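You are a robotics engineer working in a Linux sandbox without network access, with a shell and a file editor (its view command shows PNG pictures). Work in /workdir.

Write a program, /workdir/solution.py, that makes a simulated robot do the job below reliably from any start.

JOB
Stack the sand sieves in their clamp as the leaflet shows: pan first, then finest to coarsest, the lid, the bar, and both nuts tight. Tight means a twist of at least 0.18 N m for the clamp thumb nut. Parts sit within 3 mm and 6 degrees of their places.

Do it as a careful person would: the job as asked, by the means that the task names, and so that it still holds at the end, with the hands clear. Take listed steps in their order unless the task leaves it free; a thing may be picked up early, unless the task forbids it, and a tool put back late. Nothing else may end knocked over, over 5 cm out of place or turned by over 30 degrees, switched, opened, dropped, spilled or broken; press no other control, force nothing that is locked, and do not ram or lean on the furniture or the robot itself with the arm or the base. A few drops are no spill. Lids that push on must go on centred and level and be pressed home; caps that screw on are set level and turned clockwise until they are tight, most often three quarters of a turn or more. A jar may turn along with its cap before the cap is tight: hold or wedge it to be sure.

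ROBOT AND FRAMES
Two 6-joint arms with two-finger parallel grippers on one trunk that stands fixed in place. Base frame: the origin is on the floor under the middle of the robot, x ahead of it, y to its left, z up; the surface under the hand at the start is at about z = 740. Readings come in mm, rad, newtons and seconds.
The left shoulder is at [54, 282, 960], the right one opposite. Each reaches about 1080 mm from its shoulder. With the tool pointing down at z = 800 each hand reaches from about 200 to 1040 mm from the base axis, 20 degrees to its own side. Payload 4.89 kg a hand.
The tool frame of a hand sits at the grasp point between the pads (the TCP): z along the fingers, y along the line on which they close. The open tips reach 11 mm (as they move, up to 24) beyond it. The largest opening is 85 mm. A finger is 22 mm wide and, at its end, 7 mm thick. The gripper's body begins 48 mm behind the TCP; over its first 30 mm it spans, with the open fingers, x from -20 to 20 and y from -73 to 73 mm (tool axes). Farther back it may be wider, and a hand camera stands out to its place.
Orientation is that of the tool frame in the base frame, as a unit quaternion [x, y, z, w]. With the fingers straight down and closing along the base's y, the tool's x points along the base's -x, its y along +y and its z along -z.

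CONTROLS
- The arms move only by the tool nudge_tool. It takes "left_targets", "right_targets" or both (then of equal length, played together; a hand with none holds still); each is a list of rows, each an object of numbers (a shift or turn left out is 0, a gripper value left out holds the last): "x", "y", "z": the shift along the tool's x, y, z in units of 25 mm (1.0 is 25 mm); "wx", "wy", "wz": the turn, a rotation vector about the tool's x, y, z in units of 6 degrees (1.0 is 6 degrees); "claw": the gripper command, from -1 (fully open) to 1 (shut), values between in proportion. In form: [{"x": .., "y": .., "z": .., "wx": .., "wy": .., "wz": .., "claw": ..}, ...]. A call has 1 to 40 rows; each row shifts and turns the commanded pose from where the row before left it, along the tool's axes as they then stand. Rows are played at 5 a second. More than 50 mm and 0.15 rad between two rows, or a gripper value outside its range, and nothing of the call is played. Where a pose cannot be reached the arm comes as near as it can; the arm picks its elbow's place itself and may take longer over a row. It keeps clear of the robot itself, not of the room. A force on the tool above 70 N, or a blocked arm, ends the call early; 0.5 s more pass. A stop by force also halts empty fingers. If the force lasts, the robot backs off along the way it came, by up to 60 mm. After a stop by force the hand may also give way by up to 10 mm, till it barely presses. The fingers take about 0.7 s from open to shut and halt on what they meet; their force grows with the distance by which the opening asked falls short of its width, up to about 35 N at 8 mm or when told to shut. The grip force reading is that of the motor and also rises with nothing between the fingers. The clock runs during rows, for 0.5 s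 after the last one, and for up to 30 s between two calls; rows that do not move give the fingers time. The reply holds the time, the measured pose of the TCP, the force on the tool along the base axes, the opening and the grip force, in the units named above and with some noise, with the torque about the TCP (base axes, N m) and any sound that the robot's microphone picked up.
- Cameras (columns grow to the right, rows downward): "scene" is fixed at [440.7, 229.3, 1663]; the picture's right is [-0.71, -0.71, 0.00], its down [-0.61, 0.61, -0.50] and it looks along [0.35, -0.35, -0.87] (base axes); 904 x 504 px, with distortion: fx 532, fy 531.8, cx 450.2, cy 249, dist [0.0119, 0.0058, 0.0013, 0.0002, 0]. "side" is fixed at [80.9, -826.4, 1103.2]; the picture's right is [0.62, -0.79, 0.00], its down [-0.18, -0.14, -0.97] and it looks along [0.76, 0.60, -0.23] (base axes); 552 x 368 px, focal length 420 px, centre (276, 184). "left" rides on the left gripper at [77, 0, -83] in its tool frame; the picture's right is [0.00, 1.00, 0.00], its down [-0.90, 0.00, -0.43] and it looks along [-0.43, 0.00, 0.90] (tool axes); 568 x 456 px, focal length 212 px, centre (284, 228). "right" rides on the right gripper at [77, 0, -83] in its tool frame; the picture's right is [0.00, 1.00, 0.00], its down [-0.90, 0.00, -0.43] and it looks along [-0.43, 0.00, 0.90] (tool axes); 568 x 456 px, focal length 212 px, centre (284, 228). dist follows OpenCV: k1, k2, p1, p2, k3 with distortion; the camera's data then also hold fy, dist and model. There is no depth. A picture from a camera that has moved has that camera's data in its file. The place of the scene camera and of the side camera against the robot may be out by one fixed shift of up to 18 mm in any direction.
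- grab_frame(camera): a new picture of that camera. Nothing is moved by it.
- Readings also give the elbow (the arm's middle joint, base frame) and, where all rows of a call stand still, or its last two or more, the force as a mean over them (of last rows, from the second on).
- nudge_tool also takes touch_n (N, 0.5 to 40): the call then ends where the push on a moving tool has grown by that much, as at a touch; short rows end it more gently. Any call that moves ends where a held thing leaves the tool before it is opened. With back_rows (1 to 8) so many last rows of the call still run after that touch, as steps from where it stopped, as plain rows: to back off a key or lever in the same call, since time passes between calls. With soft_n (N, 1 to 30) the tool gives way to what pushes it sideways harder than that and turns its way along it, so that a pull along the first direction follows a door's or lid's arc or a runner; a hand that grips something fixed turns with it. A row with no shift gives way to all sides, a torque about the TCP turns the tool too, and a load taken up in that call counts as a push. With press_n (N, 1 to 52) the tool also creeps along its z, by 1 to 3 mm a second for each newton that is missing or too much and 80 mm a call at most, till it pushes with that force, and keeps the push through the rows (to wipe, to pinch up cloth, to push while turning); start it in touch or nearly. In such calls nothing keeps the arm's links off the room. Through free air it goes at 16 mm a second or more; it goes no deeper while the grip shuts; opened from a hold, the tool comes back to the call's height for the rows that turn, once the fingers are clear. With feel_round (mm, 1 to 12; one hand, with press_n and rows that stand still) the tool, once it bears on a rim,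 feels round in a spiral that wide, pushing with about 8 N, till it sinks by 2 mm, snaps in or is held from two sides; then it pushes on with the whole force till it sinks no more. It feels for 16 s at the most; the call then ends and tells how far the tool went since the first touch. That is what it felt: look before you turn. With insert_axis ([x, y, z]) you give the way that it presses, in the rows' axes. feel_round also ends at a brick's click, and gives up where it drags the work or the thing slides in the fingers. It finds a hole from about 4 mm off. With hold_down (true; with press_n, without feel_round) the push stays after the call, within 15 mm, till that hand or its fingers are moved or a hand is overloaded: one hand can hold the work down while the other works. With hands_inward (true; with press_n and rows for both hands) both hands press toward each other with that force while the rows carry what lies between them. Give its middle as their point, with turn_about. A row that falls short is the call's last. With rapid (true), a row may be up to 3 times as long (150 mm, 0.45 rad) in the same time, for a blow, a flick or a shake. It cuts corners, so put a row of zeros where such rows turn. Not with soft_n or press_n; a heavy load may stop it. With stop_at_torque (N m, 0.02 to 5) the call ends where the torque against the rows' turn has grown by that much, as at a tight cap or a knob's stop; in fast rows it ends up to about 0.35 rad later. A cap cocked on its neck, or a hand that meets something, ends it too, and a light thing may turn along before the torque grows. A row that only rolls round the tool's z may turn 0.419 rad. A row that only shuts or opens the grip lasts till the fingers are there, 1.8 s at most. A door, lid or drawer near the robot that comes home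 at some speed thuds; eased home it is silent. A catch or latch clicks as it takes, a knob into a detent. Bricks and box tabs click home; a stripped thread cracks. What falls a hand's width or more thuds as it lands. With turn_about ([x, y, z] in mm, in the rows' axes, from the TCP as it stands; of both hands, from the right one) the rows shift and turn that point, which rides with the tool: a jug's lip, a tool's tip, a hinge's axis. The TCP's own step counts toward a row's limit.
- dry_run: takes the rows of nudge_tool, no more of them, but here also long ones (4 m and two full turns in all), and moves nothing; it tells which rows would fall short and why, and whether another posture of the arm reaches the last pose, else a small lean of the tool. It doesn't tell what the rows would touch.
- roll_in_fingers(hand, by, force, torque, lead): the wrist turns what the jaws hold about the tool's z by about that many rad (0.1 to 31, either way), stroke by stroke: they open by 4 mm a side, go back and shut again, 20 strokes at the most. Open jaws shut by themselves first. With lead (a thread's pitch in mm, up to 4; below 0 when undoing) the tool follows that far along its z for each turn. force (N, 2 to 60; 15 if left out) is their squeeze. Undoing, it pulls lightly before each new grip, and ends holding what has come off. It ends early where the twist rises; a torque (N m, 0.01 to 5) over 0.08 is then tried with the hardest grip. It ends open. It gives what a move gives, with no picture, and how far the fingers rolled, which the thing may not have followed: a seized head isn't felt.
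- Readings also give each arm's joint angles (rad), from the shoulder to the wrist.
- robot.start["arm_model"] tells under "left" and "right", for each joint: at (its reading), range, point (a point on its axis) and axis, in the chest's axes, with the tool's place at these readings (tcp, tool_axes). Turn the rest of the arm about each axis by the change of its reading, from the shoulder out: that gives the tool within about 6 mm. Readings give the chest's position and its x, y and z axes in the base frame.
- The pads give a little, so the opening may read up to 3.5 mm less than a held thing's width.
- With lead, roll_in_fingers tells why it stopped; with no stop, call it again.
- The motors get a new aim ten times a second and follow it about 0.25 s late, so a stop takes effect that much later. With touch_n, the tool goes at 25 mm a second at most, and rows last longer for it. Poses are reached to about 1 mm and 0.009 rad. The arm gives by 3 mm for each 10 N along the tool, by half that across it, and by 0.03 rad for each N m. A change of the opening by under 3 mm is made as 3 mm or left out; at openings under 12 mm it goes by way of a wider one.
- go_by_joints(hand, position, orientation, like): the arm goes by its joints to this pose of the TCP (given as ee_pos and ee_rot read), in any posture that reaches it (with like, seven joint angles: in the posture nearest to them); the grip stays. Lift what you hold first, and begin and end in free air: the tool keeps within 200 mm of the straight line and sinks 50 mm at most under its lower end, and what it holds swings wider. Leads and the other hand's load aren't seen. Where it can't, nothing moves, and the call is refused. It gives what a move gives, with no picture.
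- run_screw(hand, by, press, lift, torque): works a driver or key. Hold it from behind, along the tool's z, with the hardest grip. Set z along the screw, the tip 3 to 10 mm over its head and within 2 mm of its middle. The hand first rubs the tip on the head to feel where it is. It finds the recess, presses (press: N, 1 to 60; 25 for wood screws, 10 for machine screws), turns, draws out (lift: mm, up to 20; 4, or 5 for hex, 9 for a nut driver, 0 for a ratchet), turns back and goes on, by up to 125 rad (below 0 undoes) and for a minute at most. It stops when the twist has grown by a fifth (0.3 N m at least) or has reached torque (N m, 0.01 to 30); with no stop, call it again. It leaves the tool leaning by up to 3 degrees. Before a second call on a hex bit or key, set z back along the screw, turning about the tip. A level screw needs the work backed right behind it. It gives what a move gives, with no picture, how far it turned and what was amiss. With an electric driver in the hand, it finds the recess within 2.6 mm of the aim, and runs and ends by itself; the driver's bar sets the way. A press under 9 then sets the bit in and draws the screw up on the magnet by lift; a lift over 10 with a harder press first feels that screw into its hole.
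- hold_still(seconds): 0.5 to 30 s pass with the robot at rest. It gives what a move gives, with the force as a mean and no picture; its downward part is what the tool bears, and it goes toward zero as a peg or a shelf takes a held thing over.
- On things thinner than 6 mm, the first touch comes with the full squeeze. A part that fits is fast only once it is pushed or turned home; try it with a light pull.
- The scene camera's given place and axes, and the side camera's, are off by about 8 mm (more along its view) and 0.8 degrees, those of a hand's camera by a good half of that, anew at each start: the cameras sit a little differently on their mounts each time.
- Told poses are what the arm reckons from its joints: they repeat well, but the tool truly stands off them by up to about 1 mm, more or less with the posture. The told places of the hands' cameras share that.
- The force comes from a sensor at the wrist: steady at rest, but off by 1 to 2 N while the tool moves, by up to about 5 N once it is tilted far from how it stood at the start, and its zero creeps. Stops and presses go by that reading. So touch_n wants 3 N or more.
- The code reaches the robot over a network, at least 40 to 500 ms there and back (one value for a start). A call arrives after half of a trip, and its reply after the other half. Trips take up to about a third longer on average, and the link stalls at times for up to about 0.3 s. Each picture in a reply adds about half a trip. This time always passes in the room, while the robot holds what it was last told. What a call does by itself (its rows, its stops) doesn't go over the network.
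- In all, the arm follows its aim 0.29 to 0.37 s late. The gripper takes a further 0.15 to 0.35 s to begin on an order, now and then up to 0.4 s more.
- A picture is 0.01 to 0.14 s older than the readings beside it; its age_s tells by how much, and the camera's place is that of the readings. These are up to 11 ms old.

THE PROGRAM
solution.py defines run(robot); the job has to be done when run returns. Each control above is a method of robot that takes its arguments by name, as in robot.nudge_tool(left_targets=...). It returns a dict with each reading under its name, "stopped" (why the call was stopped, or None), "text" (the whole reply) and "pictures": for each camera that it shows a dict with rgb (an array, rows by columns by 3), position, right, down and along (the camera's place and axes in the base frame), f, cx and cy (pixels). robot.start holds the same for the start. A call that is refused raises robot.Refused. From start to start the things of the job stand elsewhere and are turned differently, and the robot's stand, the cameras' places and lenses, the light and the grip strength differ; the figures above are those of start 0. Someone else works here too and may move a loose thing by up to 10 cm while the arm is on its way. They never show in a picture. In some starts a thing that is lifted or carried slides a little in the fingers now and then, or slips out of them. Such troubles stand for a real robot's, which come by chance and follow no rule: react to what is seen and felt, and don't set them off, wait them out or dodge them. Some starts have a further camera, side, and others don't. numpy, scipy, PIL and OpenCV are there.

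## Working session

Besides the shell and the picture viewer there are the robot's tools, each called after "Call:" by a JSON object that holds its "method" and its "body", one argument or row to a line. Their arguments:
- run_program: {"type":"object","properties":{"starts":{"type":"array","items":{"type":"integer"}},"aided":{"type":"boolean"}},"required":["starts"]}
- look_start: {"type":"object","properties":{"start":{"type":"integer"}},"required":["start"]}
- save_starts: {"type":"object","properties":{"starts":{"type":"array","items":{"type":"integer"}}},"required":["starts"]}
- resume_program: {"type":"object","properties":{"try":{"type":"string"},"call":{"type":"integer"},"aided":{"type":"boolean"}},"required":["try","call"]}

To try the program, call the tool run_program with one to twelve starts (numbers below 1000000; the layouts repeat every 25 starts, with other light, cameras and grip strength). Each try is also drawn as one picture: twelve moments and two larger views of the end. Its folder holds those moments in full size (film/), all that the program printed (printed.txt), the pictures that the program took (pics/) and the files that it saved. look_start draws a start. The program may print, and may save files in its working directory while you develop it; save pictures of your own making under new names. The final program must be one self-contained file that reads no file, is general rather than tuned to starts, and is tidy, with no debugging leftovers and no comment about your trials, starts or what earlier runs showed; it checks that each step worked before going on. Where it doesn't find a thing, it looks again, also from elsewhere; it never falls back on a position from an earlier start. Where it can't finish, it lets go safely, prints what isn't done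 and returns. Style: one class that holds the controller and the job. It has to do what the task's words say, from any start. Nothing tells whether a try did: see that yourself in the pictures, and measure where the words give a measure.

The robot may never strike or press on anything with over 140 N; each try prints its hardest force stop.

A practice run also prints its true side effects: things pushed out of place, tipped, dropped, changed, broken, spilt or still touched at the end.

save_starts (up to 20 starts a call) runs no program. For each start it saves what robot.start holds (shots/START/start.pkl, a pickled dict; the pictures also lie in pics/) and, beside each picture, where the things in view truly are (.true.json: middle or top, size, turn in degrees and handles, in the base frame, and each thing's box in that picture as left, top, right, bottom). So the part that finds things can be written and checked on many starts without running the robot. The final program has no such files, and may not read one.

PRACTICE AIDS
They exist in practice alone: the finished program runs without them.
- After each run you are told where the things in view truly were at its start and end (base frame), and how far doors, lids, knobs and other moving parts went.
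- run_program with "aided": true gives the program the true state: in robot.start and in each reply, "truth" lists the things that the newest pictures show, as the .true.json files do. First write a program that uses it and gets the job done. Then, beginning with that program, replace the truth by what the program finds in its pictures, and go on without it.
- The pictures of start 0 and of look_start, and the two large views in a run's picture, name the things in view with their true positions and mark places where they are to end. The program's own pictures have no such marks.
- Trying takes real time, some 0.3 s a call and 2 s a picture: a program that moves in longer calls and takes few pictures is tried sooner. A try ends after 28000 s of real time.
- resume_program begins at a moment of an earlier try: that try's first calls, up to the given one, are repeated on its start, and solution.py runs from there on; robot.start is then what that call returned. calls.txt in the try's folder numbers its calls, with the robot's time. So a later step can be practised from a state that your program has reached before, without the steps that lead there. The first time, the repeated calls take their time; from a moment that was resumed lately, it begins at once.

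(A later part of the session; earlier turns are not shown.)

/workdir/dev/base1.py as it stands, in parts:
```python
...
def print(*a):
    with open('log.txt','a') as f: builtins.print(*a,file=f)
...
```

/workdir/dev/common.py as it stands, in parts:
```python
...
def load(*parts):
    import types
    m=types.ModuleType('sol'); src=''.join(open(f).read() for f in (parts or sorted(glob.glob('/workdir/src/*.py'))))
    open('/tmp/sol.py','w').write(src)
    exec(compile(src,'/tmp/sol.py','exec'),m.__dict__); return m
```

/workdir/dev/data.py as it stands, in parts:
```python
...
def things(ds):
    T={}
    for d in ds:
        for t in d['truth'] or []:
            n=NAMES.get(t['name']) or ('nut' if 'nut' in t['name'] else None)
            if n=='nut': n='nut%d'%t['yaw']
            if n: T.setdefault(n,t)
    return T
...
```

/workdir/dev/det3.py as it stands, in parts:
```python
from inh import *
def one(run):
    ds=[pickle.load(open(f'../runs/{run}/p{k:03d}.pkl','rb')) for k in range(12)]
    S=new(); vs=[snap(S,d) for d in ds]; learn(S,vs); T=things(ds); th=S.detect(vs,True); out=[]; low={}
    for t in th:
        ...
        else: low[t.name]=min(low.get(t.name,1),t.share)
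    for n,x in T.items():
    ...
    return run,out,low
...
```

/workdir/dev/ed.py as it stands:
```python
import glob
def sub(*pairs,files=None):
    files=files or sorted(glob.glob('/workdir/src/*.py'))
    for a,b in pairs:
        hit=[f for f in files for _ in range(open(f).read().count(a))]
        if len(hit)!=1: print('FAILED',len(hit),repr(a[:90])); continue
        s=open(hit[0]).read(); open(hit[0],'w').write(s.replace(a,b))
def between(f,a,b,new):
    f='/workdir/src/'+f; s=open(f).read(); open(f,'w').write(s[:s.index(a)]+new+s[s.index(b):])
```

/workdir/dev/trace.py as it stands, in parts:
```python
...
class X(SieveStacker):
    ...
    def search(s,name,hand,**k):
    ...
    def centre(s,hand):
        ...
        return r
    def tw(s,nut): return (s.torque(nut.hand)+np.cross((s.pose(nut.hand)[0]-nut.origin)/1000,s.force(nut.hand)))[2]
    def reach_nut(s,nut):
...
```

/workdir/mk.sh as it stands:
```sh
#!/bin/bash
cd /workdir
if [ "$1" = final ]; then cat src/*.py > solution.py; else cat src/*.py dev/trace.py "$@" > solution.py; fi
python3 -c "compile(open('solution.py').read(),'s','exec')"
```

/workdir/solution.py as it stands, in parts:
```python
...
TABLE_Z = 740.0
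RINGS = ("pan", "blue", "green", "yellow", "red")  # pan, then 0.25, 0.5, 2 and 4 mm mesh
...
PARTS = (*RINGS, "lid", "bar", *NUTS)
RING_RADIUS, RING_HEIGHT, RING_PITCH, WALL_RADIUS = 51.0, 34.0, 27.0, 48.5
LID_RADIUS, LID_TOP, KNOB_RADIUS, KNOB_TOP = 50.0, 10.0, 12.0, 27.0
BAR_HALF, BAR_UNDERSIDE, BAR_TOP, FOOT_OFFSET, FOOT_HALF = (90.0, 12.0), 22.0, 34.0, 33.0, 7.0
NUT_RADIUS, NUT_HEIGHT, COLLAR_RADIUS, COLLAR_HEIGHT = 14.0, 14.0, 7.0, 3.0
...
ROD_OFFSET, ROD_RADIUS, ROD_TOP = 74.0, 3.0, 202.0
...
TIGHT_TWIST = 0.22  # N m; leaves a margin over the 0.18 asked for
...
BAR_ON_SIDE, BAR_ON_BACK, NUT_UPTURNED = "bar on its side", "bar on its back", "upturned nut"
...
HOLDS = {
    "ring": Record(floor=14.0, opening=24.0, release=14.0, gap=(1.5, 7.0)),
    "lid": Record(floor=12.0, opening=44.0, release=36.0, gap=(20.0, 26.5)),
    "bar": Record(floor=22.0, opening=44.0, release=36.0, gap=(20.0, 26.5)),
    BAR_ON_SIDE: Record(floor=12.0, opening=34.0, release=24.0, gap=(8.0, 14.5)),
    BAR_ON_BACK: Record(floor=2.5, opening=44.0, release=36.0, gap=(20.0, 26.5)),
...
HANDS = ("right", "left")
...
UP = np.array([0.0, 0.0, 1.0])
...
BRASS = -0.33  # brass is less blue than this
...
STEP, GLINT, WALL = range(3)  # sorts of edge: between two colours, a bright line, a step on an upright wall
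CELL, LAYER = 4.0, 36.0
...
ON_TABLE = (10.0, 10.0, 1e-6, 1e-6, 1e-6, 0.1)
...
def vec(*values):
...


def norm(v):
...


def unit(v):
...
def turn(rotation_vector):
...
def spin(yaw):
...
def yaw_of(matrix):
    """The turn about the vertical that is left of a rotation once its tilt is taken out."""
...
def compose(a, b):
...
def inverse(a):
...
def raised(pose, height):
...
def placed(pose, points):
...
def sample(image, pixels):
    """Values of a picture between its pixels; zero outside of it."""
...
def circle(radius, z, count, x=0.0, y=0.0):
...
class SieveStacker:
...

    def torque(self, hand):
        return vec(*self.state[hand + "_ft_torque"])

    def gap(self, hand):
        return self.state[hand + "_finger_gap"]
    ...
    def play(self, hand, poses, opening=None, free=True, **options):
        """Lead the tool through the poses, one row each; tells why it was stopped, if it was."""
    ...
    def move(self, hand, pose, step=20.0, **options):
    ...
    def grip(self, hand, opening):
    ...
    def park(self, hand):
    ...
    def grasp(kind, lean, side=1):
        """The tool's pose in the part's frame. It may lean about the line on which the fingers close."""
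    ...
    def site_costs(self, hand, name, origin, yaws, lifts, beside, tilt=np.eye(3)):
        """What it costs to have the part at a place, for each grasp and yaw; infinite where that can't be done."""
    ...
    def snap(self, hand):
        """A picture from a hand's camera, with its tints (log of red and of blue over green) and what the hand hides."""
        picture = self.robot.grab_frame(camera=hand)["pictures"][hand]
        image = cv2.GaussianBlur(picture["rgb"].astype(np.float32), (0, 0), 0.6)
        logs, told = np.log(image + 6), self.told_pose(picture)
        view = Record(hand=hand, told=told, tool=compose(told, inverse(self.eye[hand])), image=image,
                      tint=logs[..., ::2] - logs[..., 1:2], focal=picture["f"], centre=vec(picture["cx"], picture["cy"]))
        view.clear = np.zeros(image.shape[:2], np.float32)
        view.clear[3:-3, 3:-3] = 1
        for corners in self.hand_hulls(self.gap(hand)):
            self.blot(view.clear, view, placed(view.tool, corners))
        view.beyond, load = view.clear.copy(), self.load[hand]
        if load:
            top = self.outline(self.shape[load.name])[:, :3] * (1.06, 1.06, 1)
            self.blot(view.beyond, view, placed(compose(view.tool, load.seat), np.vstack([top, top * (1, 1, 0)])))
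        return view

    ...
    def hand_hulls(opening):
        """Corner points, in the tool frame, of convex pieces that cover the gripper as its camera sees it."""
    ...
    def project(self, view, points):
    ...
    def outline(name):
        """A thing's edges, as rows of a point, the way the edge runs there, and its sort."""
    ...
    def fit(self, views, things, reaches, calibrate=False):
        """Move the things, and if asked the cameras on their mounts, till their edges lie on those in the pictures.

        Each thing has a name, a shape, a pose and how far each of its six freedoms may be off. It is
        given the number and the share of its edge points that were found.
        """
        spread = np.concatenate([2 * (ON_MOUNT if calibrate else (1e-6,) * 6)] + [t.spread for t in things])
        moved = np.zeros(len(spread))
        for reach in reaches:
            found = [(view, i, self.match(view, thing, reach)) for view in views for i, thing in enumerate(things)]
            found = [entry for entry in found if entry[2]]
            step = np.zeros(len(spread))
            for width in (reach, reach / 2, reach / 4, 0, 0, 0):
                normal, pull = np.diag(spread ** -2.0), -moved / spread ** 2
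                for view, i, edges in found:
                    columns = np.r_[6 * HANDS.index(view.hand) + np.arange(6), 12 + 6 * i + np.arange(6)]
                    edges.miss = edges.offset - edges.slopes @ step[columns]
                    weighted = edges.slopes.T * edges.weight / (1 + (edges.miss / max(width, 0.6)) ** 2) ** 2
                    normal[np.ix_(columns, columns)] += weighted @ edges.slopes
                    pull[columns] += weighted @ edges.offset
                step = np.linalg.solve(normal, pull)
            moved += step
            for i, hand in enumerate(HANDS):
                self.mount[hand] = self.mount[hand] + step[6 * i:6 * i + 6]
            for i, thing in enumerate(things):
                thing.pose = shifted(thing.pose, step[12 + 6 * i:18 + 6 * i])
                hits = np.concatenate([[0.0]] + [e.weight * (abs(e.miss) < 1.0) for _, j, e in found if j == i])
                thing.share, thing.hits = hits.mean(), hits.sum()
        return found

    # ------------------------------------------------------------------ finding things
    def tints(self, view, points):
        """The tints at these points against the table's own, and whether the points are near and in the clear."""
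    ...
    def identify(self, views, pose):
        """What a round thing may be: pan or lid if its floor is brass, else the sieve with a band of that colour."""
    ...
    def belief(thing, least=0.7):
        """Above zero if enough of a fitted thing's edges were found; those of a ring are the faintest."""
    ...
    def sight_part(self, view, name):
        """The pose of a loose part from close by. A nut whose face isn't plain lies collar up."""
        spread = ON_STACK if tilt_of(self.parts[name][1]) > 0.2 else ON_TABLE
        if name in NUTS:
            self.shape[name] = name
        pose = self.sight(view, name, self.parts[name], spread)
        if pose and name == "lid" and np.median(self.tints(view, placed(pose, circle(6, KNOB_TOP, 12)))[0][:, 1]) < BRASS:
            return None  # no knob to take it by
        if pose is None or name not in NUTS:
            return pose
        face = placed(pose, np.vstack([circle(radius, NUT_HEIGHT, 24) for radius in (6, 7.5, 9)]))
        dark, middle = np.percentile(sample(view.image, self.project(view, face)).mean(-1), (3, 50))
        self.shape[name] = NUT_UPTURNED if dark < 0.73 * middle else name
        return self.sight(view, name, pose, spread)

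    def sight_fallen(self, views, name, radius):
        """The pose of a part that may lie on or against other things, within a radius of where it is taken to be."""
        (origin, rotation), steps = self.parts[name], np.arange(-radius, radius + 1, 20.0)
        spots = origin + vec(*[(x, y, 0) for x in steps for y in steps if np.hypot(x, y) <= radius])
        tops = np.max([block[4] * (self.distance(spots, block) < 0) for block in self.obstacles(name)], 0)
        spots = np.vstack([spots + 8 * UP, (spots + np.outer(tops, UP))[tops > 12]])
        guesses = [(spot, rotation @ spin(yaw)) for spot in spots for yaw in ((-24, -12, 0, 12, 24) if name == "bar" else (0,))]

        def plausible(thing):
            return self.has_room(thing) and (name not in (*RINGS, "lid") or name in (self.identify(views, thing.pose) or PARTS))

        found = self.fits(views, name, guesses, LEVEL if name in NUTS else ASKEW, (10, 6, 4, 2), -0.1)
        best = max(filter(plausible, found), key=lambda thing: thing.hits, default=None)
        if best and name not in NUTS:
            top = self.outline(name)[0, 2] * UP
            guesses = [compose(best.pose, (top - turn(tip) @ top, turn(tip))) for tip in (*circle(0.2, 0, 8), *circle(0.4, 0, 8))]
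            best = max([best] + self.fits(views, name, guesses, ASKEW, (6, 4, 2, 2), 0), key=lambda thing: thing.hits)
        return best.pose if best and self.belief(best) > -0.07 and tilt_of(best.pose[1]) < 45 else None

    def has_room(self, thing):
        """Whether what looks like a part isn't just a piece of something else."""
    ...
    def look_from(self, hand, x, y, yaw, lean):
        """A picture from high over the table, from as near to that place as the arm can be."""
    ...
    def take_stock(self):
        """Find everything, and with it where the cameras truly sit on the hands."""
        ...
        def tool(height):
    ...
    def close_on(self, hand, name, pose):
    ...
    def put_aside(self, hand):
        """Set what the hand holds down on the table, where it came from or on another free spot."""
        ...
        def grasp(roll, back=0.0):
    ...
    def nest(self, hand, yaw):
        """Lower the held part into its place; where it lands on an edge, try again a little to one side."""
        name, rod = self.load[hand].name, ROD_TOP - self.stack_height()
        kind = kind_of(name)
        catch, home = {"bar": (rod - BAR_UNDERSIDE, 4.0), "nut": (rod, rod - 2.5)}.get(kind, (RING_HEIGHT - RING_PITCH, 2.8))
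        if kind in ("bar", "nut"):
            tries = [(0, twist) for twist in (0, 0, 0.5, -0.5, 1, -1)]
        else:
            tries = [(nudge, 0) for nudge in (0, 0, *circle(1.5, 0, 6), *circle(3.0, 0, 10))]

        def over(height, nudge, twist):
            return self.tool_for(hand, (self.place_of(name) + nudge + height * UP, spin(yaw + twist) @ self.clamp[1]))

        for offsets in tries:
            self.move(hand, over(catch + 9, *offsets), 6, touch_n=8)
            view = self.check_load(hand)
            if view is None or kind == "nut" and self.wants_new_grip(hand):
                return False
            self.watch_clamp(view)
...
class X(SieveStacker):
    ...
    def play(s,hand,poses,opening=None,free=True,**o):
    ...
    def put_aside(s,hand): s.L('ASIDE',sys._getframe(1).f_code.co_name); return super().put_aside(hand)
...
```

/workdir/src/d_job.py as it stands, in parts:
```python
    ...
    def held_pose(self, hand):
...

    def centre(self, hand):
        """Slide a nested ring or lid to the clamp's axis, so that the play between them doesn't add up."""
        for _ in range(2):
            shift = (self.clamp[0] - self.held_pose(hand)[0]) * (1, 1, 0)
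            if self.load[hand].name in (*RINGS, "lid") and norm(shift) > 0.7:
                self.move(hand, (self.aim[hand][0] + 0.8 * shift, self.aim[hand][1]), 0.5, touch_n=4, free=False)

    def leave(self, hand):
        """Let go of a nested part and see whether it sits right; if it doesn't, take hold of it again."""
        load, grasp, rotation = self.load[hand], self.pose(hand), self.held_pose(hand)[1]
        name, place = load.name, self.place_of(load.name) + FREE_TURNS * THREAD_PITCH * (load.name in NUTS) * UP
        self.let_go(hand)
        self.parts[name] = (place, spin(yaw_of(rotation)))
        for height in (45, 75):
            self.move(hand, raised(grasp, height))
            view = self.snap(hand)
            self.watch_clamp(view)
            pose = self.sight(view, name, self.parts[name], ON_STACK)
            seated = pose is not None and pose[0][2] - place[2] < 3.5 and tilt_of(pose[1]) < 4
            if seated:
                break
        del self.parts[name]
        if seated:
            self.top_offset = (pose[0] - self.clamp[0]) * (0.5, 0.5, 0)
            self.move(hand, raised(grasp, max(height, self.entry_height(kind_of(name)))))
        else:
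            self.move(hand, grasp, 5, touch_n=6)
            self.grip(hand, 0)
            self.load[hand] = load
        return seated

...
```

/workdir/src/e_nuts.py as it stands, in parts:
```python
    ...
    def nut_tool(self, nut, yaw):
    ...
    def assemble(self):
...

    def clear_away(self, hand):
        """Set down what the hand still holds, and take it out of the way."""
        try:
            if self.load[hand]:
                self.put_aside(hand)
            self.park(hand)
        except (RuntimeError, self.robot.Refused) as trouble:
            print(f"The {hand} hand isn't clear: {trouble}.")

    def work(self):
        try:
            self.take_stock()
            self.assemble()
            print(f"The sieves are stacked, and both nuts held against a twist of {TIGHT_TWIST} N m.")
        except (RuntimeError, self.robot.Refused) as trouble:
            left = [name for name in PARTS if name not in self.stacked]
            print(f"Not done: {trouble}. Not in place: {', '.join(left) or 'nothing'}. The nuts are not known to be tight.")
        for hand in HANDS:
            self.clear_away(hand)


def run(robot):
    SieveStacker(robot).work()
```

```bash
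cd /workdir && cp -r src src_v3 && cd dev && python3 - <<'E'
from ed import *
between('d_job.py','    def centre(self, hand):','    def leave(self, hand):','''    def centre(self, hand):
        """Slide a nested ring or lid toward the clamp's axis, so that the play between them doesn't add up.

        It goes no farther than that play, or it would drag the rings below along.
        """
        start = self.held_pose(hand)[0]
        way = (self.clamp[0] - start) * (1, 1, 0)
        goal = start + unit(way) * min(norm(way), RING_PLAY)
        for _ in range(2):
            shift = (goal - self.held_pose(hand)[0]) * (1, 1, 0)
            if self.load[hand].name in (*RINGS, "lid") and norm(shift) > 0.7:
                self.move(hand, (self.aim[hand][0] + 0.8 * shift, self.aim[hand][1]), 0.5, touch_n=4, free=False)

''')
sub(('RING_RADIUS, RING_HEIGHT, RING_PITCH, WALL_RADIUS = 51.0, 34.0, 27.0, 48.5','RING_RADIUS, RING_HEIGHT, RING_PITCH, RING_PLAY, WALL_RADIUS = 51.0, 34.0, 27.0, 1.2, 48.5'),
('''    def torque(self, hand):
        return vec(*self.state[hand + "_ft_torque"])

''',''))
sub(('    def tw(s,nut):','    def torque(s,hand): return vec(*s.state[hand+"_ft_torque"])\n    def tw(s,nut):'),files=['trace.py'])
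E
cd .. && ./mk.sh final && awk 'length>120{print FILENAME":"FNR": "length": "$0}' src/*.py; python3 -m pyflakes solution.py; python3 - <<'E'
import ast,re,collections
s=open('/workdir/solution.py').read(); t=ast.parse(s)
names=set()
for n in ast.walk(t):
    if isinstance(n,ast.FunctionDef): names.add(n.name)
    if isinstance(n,ast.Name) and isinstance(n.ctx,ast.Store): names.add(n.id)
    if isinstance(n,ast.Attribute) and isinstance(n.ctx,ast.Store): names.add(n.attr)
    if isinstance(n,ast.Call) and getattr(n.func,'id','')=='Record':
        for k in n.keywords:
            if k.arg and not re.search(r'\.'+k.arg+r'\b',s): print('unused field',k.arg)
print([n for n in names if len(re.findall(r'\b'+n+r'\b',s))<2])
E
```

```text
src/a_head.py:58: 122: CELLS = np.stack(np.meshgrid(np.arange(480, 1280, CELL), np.arange(-960, 520, CELL), TABLE_Z, indexing="ij"), -1)[:, :, 0]
src/b_motion.py:284: 123:         return yaws, self.site_costs(hand, name, pose[0], yaws, lifts, ("table", *below), pose[1] @ spin(-yaw_of(pose[1])))
src/c_vision.py:10: 121:         """A picture from a hand's camera, with its tints (log of red and of blue over green) and what the hand hides."""
src/c_vision.py:15: 121:                       tint=logs[..., ::2] - logs[..., 1:2], focal=picture["f"], centre=vec(picture["cx"], picture["cy"]))
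src/c_vision.py:35: 121:         return [vec(*[(sx * x, sy * y, z) for x, y, z in piece for sx in (-1, 1)]) for piece in pieces for sy in (-1, 1)]
src/c_vision.py:53: 122:             return np.column_stack([circle(radius, z, count, x), np.cross(UP, circle(1, 0, count)), np.full(count, sort)])
src/c_vision.py:80: 126:             edges = [arc(NUT_RADIUS - 0.6, head, 24), arc(ROD_RADIUS, NUT_HEIGHT, 8), arc(COLLAR_RADIUS, head, 16, sort=WALL)]
src/c_vision.py:92: 121:         seen = sample(view.clear if load and load.name == thing.name else view.beyond, self.project(view, points)) > 0.99
src/c_vision.py:110: 121:         normals = unit(self.project(view, placed(thing.pose, model[:, :3] + model[:, 3:6])) - pixels) @ [[0, 1], [-1, 0]]
src/c_vision.py:133: 122:         return Record(offset=offset.clip(steps[0], steps[-1]), weight=weight, model=model, pixels=pixels, normals=normals,
src/c_vision.py:221: 124:         for kind, count, least in (("clamp", 1, 0.3), ("bar", 1, 0.55), ("ring", 7, 0.3), ("bar", 1, 0.3), ("nut", 4, 0.3)):
src/c_vision.py:230: 122:                 things += [Record(kind=kind, name=name, shape=shape, pose=(pose[0], pose[1] @ spin(yaw)), spread=ON_TABLE)
src/c_vision.py:239: 125:             things.sort(key=lambda thing: -self.belief(thing) * (20 if thing.name == "pan" else 1))  # a pan passes for a lid
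src/c_vision.py:267: 122:         if pose and name == "lid" and np.median(self.tints(view, placed(pose, circle(6, KNOB_TOP, 12)))[0][:, 1]) < BRASS:
src/c_vision.py:282: 128:         guesses = [(spot, rotation @ spin(yaw)) for spot in spots for yaw in ((-24, -12, 0, 12, 24) if name == "bar" else (0,))]
src/c_vision.py:285: 128:             return self.has_room(thing) and (name not in (*RINGS, "lid") or name in (self.identify(views, thing.pose) or PARTS))
src/c_vision.py:291: 130:             guesses = [compose(best.pose, (top - turn(tip) @ top, turn(tip))) for tip in (*circle(0.2, 0, 8), *circle(0.4, 0, 8))]
src/d_job.py:41: 121:         views = [self.look_from(hand, *(spot - 110 * spin(yaw)[:, 0])[:2], yaw, 20) for yaw in outward + vec(45, 0, -45)]
src/d_job.py:65: 130:             return compose(compose(self.parts[name], (height * UP, spin(transfer.pick_yaw - yaw_of(planned[1])))), transfer.grasp)
src/d_job.py:84: 125:             self.close_on(hand, name, pose if self.shape[name] == BAR_ON_SIDE else compose(tool(0), inverse(transfer.grasp)))
src/d_job.py:238: 122:         tips, edge = {BAR_ON_BACK: (vec(-3, 0, 25), vec(12, 0, 0)), BAR_ON_SIDE: (vec(25, 0, 22.5), vec(28, 0, 0))}[shape]
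src/d_job.py:254: 121:             self.play(hand, [raised(compose(site, grasp(angle)), 1.5) for angle in np.linspace(0, roll, 20)], free=False)
src/d_job.py:312: 125:         catch, home = {"bar": (rod - BAR_UNDERSIDE, 4.0), "nut": (rod, rod - 2.5)}.get(kind, (RING_HEIGHT - RING_PITCH, 2.8))
src/e_nuts.py:59: 121:             arc = [self.nut_tool(nut, y) for y in np.linspace(yaw, nut.first_yaw, int(abs(nut.first_yaw - yaw) / 8) + 2)]
src/e_nuts.py:137: 124:             print(f"Not done: {trouble}. Not in place: {', '.join(left) or 'nothing'}. The nuts are not known to be tight.")
unused field model
unused field pixels
unused field normals
['__init__']
python3.13: No module named pyflakes
```

```bash
cd /workdir/dev && grep -ln "\.normals\|\.pixels\|\.model" *.py; python3 - <<'E'
from ed import *
sub(
('''CELLS = np.stack(np.meshgrid(np.arange(480, 1280, CELL), np.arange(-960, 520, CELL), TABLE_Z, indexing="ij"), -1)[:, :, 0]''',
 '''CELLS = np.array([[(x, y, TABLE_Z) for y in np.arange(-960, 520, CELL)] for x in np.arange(480, 1280, CELL)])'''),
('''        return yaws, self.site_costs(hand, name, pose[0], yaws, lifts, ("table", *below), pose[1] @ spin(-yaw_of(pose[1])))''',
 '''        tilt = pose[1] @ spin(-yaw_of(pose[1]))
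        return yaws, self.site_costs(hand, name, pose[0], yaws, lifts, ("table", *below), tilt)'''),
('''"""A picture from a hand's camera, with its tints (log of red and of blue over green) and what the hand hides."""''',
 '''"""A picture from a hand's camera, with its tints and with masks of what the hand and its load leave clear."""'''),
('''        view = Record(hand=hand, told=told, tool=compose(told, inverse(self.eye[hand])), image=image,
                      tint=logs[..., ::2] - logs[..., 1:2], focal=picture["f"], centre=vec(picture["cx"], picture["cy"]))''',
 '''        view = Record(hand=hand, told=told, tool=compose(told, inverse(self.eye[hand])), focal=picture["f"],
                      centre=vec(picture["cx"], picture["cy"]), image=image, tint=logs[..., ::2] - logs[..., 1:2])'''),
('''        return [vec(*[(sx * x, sy * y, z) for x, y, z in piece for sx in (-1, 1)]) for piece in pieces for sy in (-1, 1)]''',
 '''        return [np.vstack([vec(*piece) * (sx, sy, 1) for sx in (-1, 1)]) for piece in pieces for sy in (-1, 1)]'''),
('''            return np.column_stack([circle(radius, z, count, x), np.cross(UP, circle(1, 0, count)), np.full(count, sort)])''',
 '''            tangents = np.cross(UP, circle(1, 0, count))
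            return np.column_stack([circle(radius, z, count, x), tangents, np.full(count, sort)])'''),
('''            edges = [arc(NUT_RADIUS - 0.6, head, 24), arc(ROD_RADIUS, NUT_HEIGHT, 8), arc(COLLAR_RADIUS, head, 16, sort=WALL)]''',
 '''            edges = [arc(NUT_RADIUS - 0.6, head, 24), arc(ROD_RADIUS, NUT_HEIGHT, 8),
                     arc(COLLAR_RADIUS, head, 16, sort=WALL)]'''),
('''        seen = sample(view.clear if load and load.name == thing.name else view.beyond, self.project(view, points)) > 0.99''',
 '''        mask = view.clear if load and load.name == thing.name else view.beyond
        seen = sample(mask, self.project(view, points)) > 0.99'''),
('''        normals = unit(self.project(view, placed(thing.pose, model[:, :3] + model[:, 3:6])) - pixels) @ [[0, 1], [-1, 0]]''',
 '''        onward = self.project(view, placed(thing.pose, model[:, :3] + model[:, 3:6]))
        normals = unit(onward - pixels) @ [[0, 1], [-1, 0]]'''),
('''weight=weight, model=model, pixels=pixels, normals=normals,''','''weight=weight,'''),
('''                thing.share, thing.hits = hits.mean(), hits.sum()
        return found
''','''                thing.share, thing.hits = hits.mean(), hits.sum()
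'''),
('''        for kind, count, least in (("clamp", 1, 0.3), ("bar", 1, 0.55), ("ring", 7, 0.3), ("bar", 1, 0.3), ("nut", 4, 0.3)):''',
 '''        wanted = (("clamp", 1, 0.3), ("bar", 1, 0.55), ("ring", 7, 0.3), ("bar", 1, 0.3), ("nut", 4, 0.3))
        for kind, count, least in wanted:'''),
('''                things += [Record(kind=kind, name=name, shape=shape, pose=(pose[0], pose[1] @ spin(yaw)), spread=ON_TABLE)
                           for shape, yaw in lies]''',
 '''                things += [Record(kind=kind, name=name, shape=shape, spread=ON_TABLE,
                                  pose=(pose[0], pose[1] @ spin(yaw))) for shape, yaw in lies]'''),
('''            things.sort(key=lambda thing: -self.belief(thing) * (20 if thing.name == "pan" else 1))  # a pan passes for a lid''',
 '''            # A pan passes for a lid too, but not the other way round.
            things.sort(key=lambda thing: -self.belief(thing) * (20 if thing.name == "pan" else 1))'''),
('''        if pose and name == "lid" and np.median(self.tints(view, placed(pose, circle(6, KNOB_TOP, 12)))[0][:, 1]) < BRASS:
            return None  # no knob to take it by
''','''        if pose and name == "lid":
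            knob, _ = self.tints(view, placed(pose, circle(6, KNOB_TOP, 12)))
            return None if np.median(knob[:, 1]) < BRASS else pose
'''),
('''"""The pose of a loose part from close by. A nut whose face isn't plain lies collar up."""''',
 '''"""The pose of a loose part from close by. A lid must show its knob; a nut that isn't plain lies collar up."""'''),
('''        guesses = [(spot, rotation @ spin(yaw)) for spot in spots for yaw in ((-24, -12, 0, 12, 24) if name == "bar" else (0,))]''',
 '''        yaws = (-24, -12, 0, 12, 24) if name == "bar" else (0,)
        guesses = [(spot, rotation @ spin(yaw)) for spot in spots for yaw in yaws]'''),
('''            return self.has_room(thing) and (name not in (*RINGS, "lid") or name in (self.identify(views, thing.pose) or PARTS))''',
 '''            names = self.identify(views, thing.pose) if name in (*RINGS, "lid") else []
            return self.has_room(thing) and name in (names or PARTS)'''),
('''            top = self.outline(name)[0, 2] * UP
            guesses = [compose(best.pose, (top - turn(tip) @ top, turn(tip))) for tip in (*circle(0.2, 0, 8), *circle(0.4, 0, 8))]''',
 '''            top, tips = self.outline(name)[0, 2] * UP, turn(np.vstack([circle(0.2, 0, 8), circle(0.4, 0, 8)]))
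            guesses = [compose(best.pose, (top - tip @ top, tip)) for tip in tips]'''),
('''        views = [self.look_from(hand, *(spot - 110 * spin(yaw)[:, 0])[:2], yaw, 20) for yaw in outward + vec(45, 0, -45)]''',
 '''        yaws = outward + vec(45, 0, -45)
        views = [self.look_from(hand, *(spot - 110 * spin(yaw)[:, 0])[:2], yaw, 20) for yaw in yaws]'''),
('''            return compose(compose(self.parts[name], (height * UP, spin(transfer.pick_yaw - yaw_of(planned[1])))), transfer.grasp)''',
 '''            over = (height * UP, spin(transfer.pick_yaw - yaw_of(planned[1])))
            return compose(compose(self.parts[name], over), transfer.grasp)'''),
('''            self.close_on(hand, name, pose if self.shape[name] == BAR_ON_SIDE else compose(tool(0), inverse(transfer.grasp)))''',
 '''            as_taken = compose(tool(0), inverse(transfer.grasp))
            self.close_on(hand, name, pose if self.shape[name] == BAR_ON_SIDE else as_taken)'''),
('''        tips, edge = {BAR_ON_BACK: (vec(-3, 0, 25), vec(12, 0, 0)), BAR_ON_SIDE: (vec(25, 0, 22.5), vec(28, 0, 0))}[shape]''',
 '''        tips, edge = (vec(-3, 0, 25), vec(12, 0, 0)) if shape == BAR_ON_BACK else (vec(25, 0, 22.5), vec(28, 0, 0))'''),
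('''            self.play(hand, [raised(compose(site, grasp(angle)), 1.5) for angle in np.linspace(0, roll, 20)], free=False)''',
 '''            arc = [raised(compose(site, grasp(angle)), 1.5) for angle in np.linspace(0, roll, 20)]
            self.play(hand, arc, free=False)'''),
('''        catch, home = {"bar": (rod - BAR_UNDERSIDE, 4.0), "nut": (rod, rod - 2.5)}.get(kind, (RING_HEIGHT - RING_PITCH, 2.8))
        if kind in ("bar", "nut"):
            tries = [(0, twist) for twist in (0, 0, 0.5, -0.5, 1, -1)]
        else:
''','''        if kind in ("bar", "nut"):
            catch, home = (rod - BAR_UNDERSIDE, 4.0) if kind == "bar" else (rod, rod - 2.5)
            tries = [(0, twist) for twist in (0, 0, 0.5, -0.5, 1, -1)]
        else:
            catch, home = RING_HEIGHT - RING_PITCH, 2.8
'''),
('''            arc = [self.nut_tool(nut, y) for y in np.linspace(yaw, nut.first_yaw, int(abs(nut.first_yaw - yaw) / 8) + 2)]''',
 '''            yaws = np.linspace(yaw, nut.first_yaw, int(abs(nut.first_yaw - yaw) / 8) + 2)
            arc = [self.nut_tool(nut, y) for y in yaws]'''),
)
between('e_nuts.py','    def clear_away(self, hand):','def run(robot):','''    def clear_away(self, hand):
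        """Set down or let go of what the hand still holds, and take it out of the way."""
        try:
            if self.load[hand]:
                self.put_aside(hand)
            elif HOLDS["nut"].gap[0] < self.gap(hand) < HOLDS["nut"].gap[1]:
                self.grip(hand, HOLDS["nut"].opening)
            self.park(hand)
        except (RuntimeError, self.robot.Refused) as trouble:
            print(f"The {hand} hand isn't clear: {trouble}.")

    def work(self):
        try:
            self.take_stock()
            self.assemble()
            print(f"The sieves are stacked, and both nuts held against a twist of {TIGHT_TWIST} N m.")
        except (RuntimeError, ValueError, self.robot.Refused) as trouble:
            left = ", ".join(name for name in PARTS if name not in self.stacked) or "nothing"
            print(f"Not done: {trouble}. Not in place: {left}. The nuts are not known to be tight.")
        finally:
            for hand in HANDS:
                self.clear_away(hand)


''')
E
cd .. && ./mk.sh final && awk 'length>120{print FILENAME":"FNR": "length": "$0}' src/*.py; python3 - <<'E'
import numpy as np,glob
a={};b={}
exec(open('/workdir/solution.py').read(),a); exec(''.join(open(f).read() for f in sorted(glob.glob('/workdir/src_v3/*.py'))),b)
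print(np.array_equal(a['CELLS'],b['CELLS']),a['CELLS'].dtype)
for n in (*a['PARTS'],'clamp',a['BAR_ON_SIDE'],a['BAR_ON_BACK'],a['NUT_UPTURNED']): assert np.allclose(a['SieveStacker'].outline(n),b['SieveStacker'].outline(n))
print(all(sorted(map(tuple,x))==sorted(map(tuple,y)) for x,y in zip(a['SieveStacker'].hand_hulls(30),b['SieveStacker'].hand_hulls(30))))
E
grep -n "= self.fit(\|return self.fit(" solution.py; cd dev; timeout 400 python3 det3.py 039 | tail -15 | cut -c1-200
```

```text
geom.py
inh2.py
lidcal.py
rig.py
True float64
True
('039_start315', [('MISS', 'nut-38', [886.0, 259.0, 747.0])])
pan [0.55 0.57 0.57 0.59]
green [0.74 0.76 0.82 0.82]
red [0.72 0.75 0.8  0.8 ]
yellow [0.56 0.58 0.61 0.74]
blue [0.56 0.56 0.61 0.64]
first nut [0.89 0.93 0.93 0.93]
lid [0.93 0.96 0.97 0.97]
bar [0.95 0.95 0.95 0.96]
clamp [0.84 0.84 0.85 0.85]
```

```bash
cd /workdir && ./mk.sh
```

```text
(no output)
```

Call:
{"method": "run_program", "body": {
  "starts": [318,403,406,411,417,430],
  "aided": true
}}

```text
start 318: the program ran to its end; ended at 1017 s after 498 calls; force stops 0; side effects: none; picture: runs/041_start318/film.png
truly, at the start (base frame, mm): sieve clamp middle [887.0, -342.0, 841.0], turned 4.0 degrees; catch pan middle [676.0, -486.0, 757.0], turned 36.0 degrees; blue sieve middle [797.0, -92.0, 757.0], turned -72.0 degrees; green sieve middle [698.0, -729.0, 757.0], turned 143.0 degrees; yellow sieve middle [955.0, 57.0, 757.0], turned 72.0 degrees; red sieve middle [916.0, -575.0, 757.0], turned 161.0 degrees; sieve lid middle [623.0, -72.0, 753.0], turned -57.0 degrees; clamp bar middle [730.0, -297.0, 757.0], turned -77.0 degrees; clamp thumb nut middle [937.0, -200.0, 747.0], turned -136.0 degrees; clamp thumb nut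 middle [779.0, -604.0, 747.0], turned -34.0 degrees
truly, at the end (base frame, mm): sieve clamp middle [887.0, -342.0, 841.0], turned 5.0 degrees; catch pan middle [887.0, -342.0, 769.0], turned 52.0 degrees; blue sieve middle [887.0, -342.0, 796.0], turned -71.0 degrees; green sieve middle [887.0, -342.0, 823.0], turned 174.0 degrees; yellow sieve middle [887.0, -343.0, 850.0], turned 45.0 degrees; red sieve middle [888.0, -343.0, 877.0], turned 177.0 degrees; sieve lid middle [888.0, -342.0, 900.0], turned -37.0 degrees; clamp bar middle [888.0, -342.0, 914.0], turned -175.0 degrees; clamp thumb nut middle [961.0, -336.0, 938.0], turned 95.0 degrees; clamp thumb nut middle [814.0, -348.0, 938.0], turned -65.0 degrees
The sieves are stacked, and both nuts held against a twist of 0.22 N m.

start 403: the program ran to its end; ended at 1094 s after 443 calls; force stops 0; side effects: none; picture: runs/041_start403/film.png
truly, at the start (base frame, mm): sieve clamp middle [765.0, -236.0, 841.0], turned -98.0 degrees; catch pan middle [692.0, -456.0, 757.0], turned -74.0 degrees; blue sieve middle [832.0, -29.0, 757.0], turned -63.0 degrees; green sieve middle [717.0, -628.0, 757.0], turned 14.0 degrees; yellow sieve middle [694.0, 243.0, 757.0], turned -85.0 degrees; red sieve middle [872.0, -564.0, 757.0], turned -135.0 degrees; sieve lid middle [678.0, 52.0, 753.0], turned -78.0 degrees; clamp bar middle [637.0, -186.0, 757.0], turned 101.0 degrees; clamp thumb nut middle [819.0, 99.0, 747.0], turned -1.0 degrees; clamp thumb nut middle [921.0, -398.0, 747.0], turned 60.0 degrees
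truly, at the end (base frame, mm): sieve clamp middle [765.0, -236.0, 841.0], turned -98.0 degrees; catch pan middle [765.0, -236.0, 769.0], turned 19.0 degrees; blue sieve middle [765.0, -236.0, 796.0], turned -57.0 degrees; green sieve middle [765.0, -237.0, 823.0], turned 124.0 degrees; yellow sieve middle [766.0, -236.0, 850.0], turned -5.0 degrees; red sieve middle [765.0, -236.0, 877.0], turned -80.0 degrees; sieve lid middle [765.0, -236.0, 900.0], turned -77.0 degrees; clamp bar middle [765.0, -236.0, 914.0], turned -98.0 degrees; clamp thumb nut middle [775.0, -163.0, 938.0], turned -46.0 degrees; clamp thumb nut middle [754.0, -309.0, 938.0], turned -19.0 degrees
The sieves are stacked, and both nuts held against a twist of 0.22 N m.

start 406: the program ran to its end; ended at 1013 s after 484 calls; force stops 0; side effects: none; picture: runs/041_start406/film.png
truly, at the start (base frame, mm): sieve clamp middle [888.0, -162.0, 841.0], turned 131.0 degrees; catch pan middle [744.0, -404.0, 757.0], turned 80.0 degrees; blue sieve middle [898.0, 67.0, 757.0], turned -56.0 degrees; green sieve middle [735.0, -586.0, 757.0], turned 112.0 degrees; yellow sieve middle [713.0, 95.0, 757.0], turned 99.0 degrees; red sieve middle [911.0, -369.0, 757.0], turned -145.0 degrees; sieve lid middle [1063.0, 209.0, 753.0], turned 31.0 degrees; clamp bar middle [696.0, -182.0, 757.0], turned -110.0 degrees; clamp thumb nut middle [768.0, -7.0, 747.0], turned 169.0 degrees; clamp thumb nut middle [842.0, -554.0, 747.0], turned 31.0 degrees
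truly, at the end (base frame, mm): sieve clamp middle [888.0, -163.0, 841.0], turned 130.0 degrees; catch pan middle [888.0, -164.0, 769.0], turned 45.0 degrees; blue sieve middle [887.0, -164.0, 796.0], turned -90.0 degrees; green sieve middle [887.0, -163.0, 823.0], turned 98.0 degrees; yellow sieve middle [886.0, -164.0, 850.0], turned 30.0 degrees; red sieve middle [888.0, -164.0, 877.0], turned -151.0 degrees; sieve lid middle [888.0, -163.0, 900.0], turned 1.0 degrees; clamp bar middle [887.0, -162.0, 914.0], turned 131.0 degrees; clamp thumb nut middle [840.0, -107.0, 938.0], turned 125.0 degrees; clamp thumb nut middle [936.0, -219.0, 938.0], turned -9.0 degrees
The sieves are stacked, and both nuts held against a twist of 0.22 N m.

start 411: the program ran to its end; ended at 1058 s after 448 calls; force stops 0; side effects: none; picture: runs/041_start411/film.png
truly, at the start (base frame, mm): sieve clamp middle [841.0, -167.0, 841.0], turned -87.0 degrees; catch pan middle [688.0, -431.0, 757.0], turned 72.0 degrees; blue sieve middle [802.0, 37.0, 757.0], turned 4.0 degrees; green sieve middle [776.0, -621.0, 757.0], turned 4.0 degrees; yellow sieve middle [740.0, 265.0, 757.0], turned -80.0 degrees; red sieve middle [857.0, -435.0, 757.0], turned 48.0 degrees; sieve lid middle [674.0, 94.0, 753.0], turned 83.0 degrees; clamp bar middle [683.0, -139.0, 757.0], turned -68.0 degrees; clamp thumb nut middle [911.0, 47.0, 747.0], turned -161.0 degrees; clamp thumb nut middle [930.0, -560.0, 747.0], turned -102.0 degrees
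truly, at the end (base frame, mm): sieve clamp middle [841.0, -167.0, 841.0], turned -87.0 degrees; catch pan middle [841.0, -168.0, 769.0], turned 178.0 degrees; blue sieve middle [841.0, -168.0, 796.0], turned 65.0 degrees; green sieve middle [841.0, -168.0, 823.0], turned 109.0 degrees; yellow sieve middle [841.0, -167.0, 850.0], turned -84.0 degrees; red sieve middle [842.0, -168.0, 877.0], turned 99.0 degrees; sieve lid middle [842.0, -167.0, 900.0], turned 93.0 degrees; clamp bar middle [842.0, -168.0, 914.0], turned 92.0 degrees; clamp thumb nut middle [838.0, -94.0, 938.0], turned 56.0 degrees; clamp thumb nut middle [845.0, -241.0, 938.0], turned 159.0 degrees
The sieves are stacked, and both nuts held against a twist of 0.22 N m.

start 417: the program ran to its end; ended at 1008 s after 511 calls; force stops 0; side effects: none; picture: runs/041_start417/film.png
truly, at the start (base frame, mm): sieve clamp middle [897.0, -119.0, 841.0], turned 63.0 degrees; catch pan middle [669.0, -407.0, 757.0], turned 70.0 degrees; blue sieve middle [830.0, 70.0, 757.0], turned -90.0 degrees; green sieve middle [873.0, -538.0, 757.0], turned 54.0 degrees; yellow sieve middle [694.0, 269.0, 757.0], turned -19.0 degrees; red sieve middle [821.0, -337.0, 757.0], turned -63.0 degrees; sieve lid middle [917.0, 213.0, 753.0], turned 156.0 degrees; clamp bar middle [700.0, 21.0, 757.0], turned 114.0 degrees; clamp thumb nut middle [930.0, 45.0, 747.0], turned -65.0 degrees; clamp thumb nut middle [652.0, -161.0, 747.0], turned 113.0 degrees
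truly, at the end (base frame, mm): sieve clamp middle [897.0, -119.0, 841.0], turned 63.0 degrees; catch pan middle [897.0, -118.0, 769.0], turned 120.0 degrees; blue sieve middle [896.0, -119.0, 796.0], turned -67.0 degrees; green sieve middle [896.0, -118.0, 823.0], turned 123.0 degrees; yellow sieve middle [897.0, -119.0, 850.0], turned -39.0 degrees; red sieve middle [897.0, -119.0, 877.0], turned 38.0 degrees; sieve lid middle [897.0, -119.0, 900.0], turned 124.0 degrees; clamp bar middle [897.0, -118.0, 914.0], turned 63.0 degrees; clamp thumb nut middle [930.0, -53.0, 938.0], turned -116.0 degrees; clamp thumb nut middle [863.0, -185.0, 938.0], turned 71.0 degrees
The sieves are stacked, and both nuts held against a twist of 0.22 N m.

start 430: the program ran to its end; ended at 933 s after 470 calls; force stops 0; side effects: none; picture: runs/041_start430/film.png
truly, at the start (base frame, mm): sieve clamp middle [856.0, -112.0, 841.0], turned 80.0 degrees; catch pan middle [782.0, -339.0, 757.0], turned -104.0 degrees; blue sieve middle [709.0, 246.0, 757.0], turned 137.0 degrees; green sieve middle [784.0, -593.0, 757.0], turned 102.0 degrees; yellow sieve middle [934.0, 248.0, 757.0], turned -48.0 degrees; red sieve middle [975.0, -337.0, 757.0], turned -16.0 degrees; sieve lid middle [751.0, 86.0, 753.0], turned -69.0 degrees; clamp bar middle [665.0, -137.0, 757.0], turned 104.0 degrees; clamp thumb nut middle [623.0, 4.0, 747.0], turned 146.0 degrees; clamp thumb nut middle [674.0, -358.0, 747.0], turned -85.0 degrees
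truly, at the end (base frame, mm): sieve clamp middle [856.0, -111.0, 841.0], turned 80.0 degrees; catch pan middle [856.0, -112.0, 769.0], turned -21.0 degrees; blue sieve middle [856.0, -112.0, 796.0], turned 147.0 degrees; green sieve middle [856.0, -111.0, 823.0], turned -163.0 degrees; yellow sieve middle [856.0, -111.0, 850.0], turned -108.0 degrees; red sieve middle [856.0, -111.0, 877.0], turned -34.0 degrees; sieve lid middle [857.0, -111.0, 900.0], turned -58.0 degrees; clamp bar middle [855.0, -112.0, 914.0], turned -100.0 degrees; clamp thumb nut middle [869.0, -39.0, 938.0], turned 28.0 degrees; clamp thumb nut middle [843.0, -184.0, 938.0], turned -152.0 degrees
The sieves are stacked, and both nuts held against a twist of 0.22 N m.
```

```bash
cd /workdir && grep -h "END\|SEARCH\|ASIDE\|SOUND" runs/041*/log.txt | cut -c1-220; ./mk.sh final && grep -n "truth\|pickle\|open(" solution.py; md5sum solution.py; wc -l solution.py
```

```text
[498 t1016 p86] END 9 -(4,2,y-51) -(7,12,y130) 10(31,-16,y172) 2(39,-32,y-7) 10(22,-29,y96) 1(23,-21,y-58)  1017s
[443 t1094 p82] END 9 -(4,3,y-155) -(8,12,y139) 4(18,-22,y65) 6(21,-23,y3) 5(19,-24,y-19) 12(27,-24,y-40)  1012s
[484 t1013 p82] END 9 -(9,5,y-170) -(8,11,y-50) 5(20,-15,y53) 17(31,-22,y173) 6(24,-12,y-8) 21(22,-21,y129)  978s
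[448 t1058 p82] END 9 -(2,3,y58) -(3,4,y-27) 1(28,-24,y-82) 1(43,-28,y-166) 4(36,-20,y176) 1(22,-21,y97)  968s
[511 t1008 p83] END 9 -(3,12,y94) -(7,12,y-102) 21(18,-22,y-48) 7(19,-23,y123) 4(22,-16,y-115) 14(24,-22,y79)  984s
[470 t932 p83] END 9 -(16,13,y-95) -(7,12,y71) 0(54,-33,y125) 1(54,-31,y-67) 1(60,-34,y30) 0(19,-13,y-140)  927s
2b1953ced251f7e0ca1ac02c96cb53c8  solution.py
1416 solution.py
```

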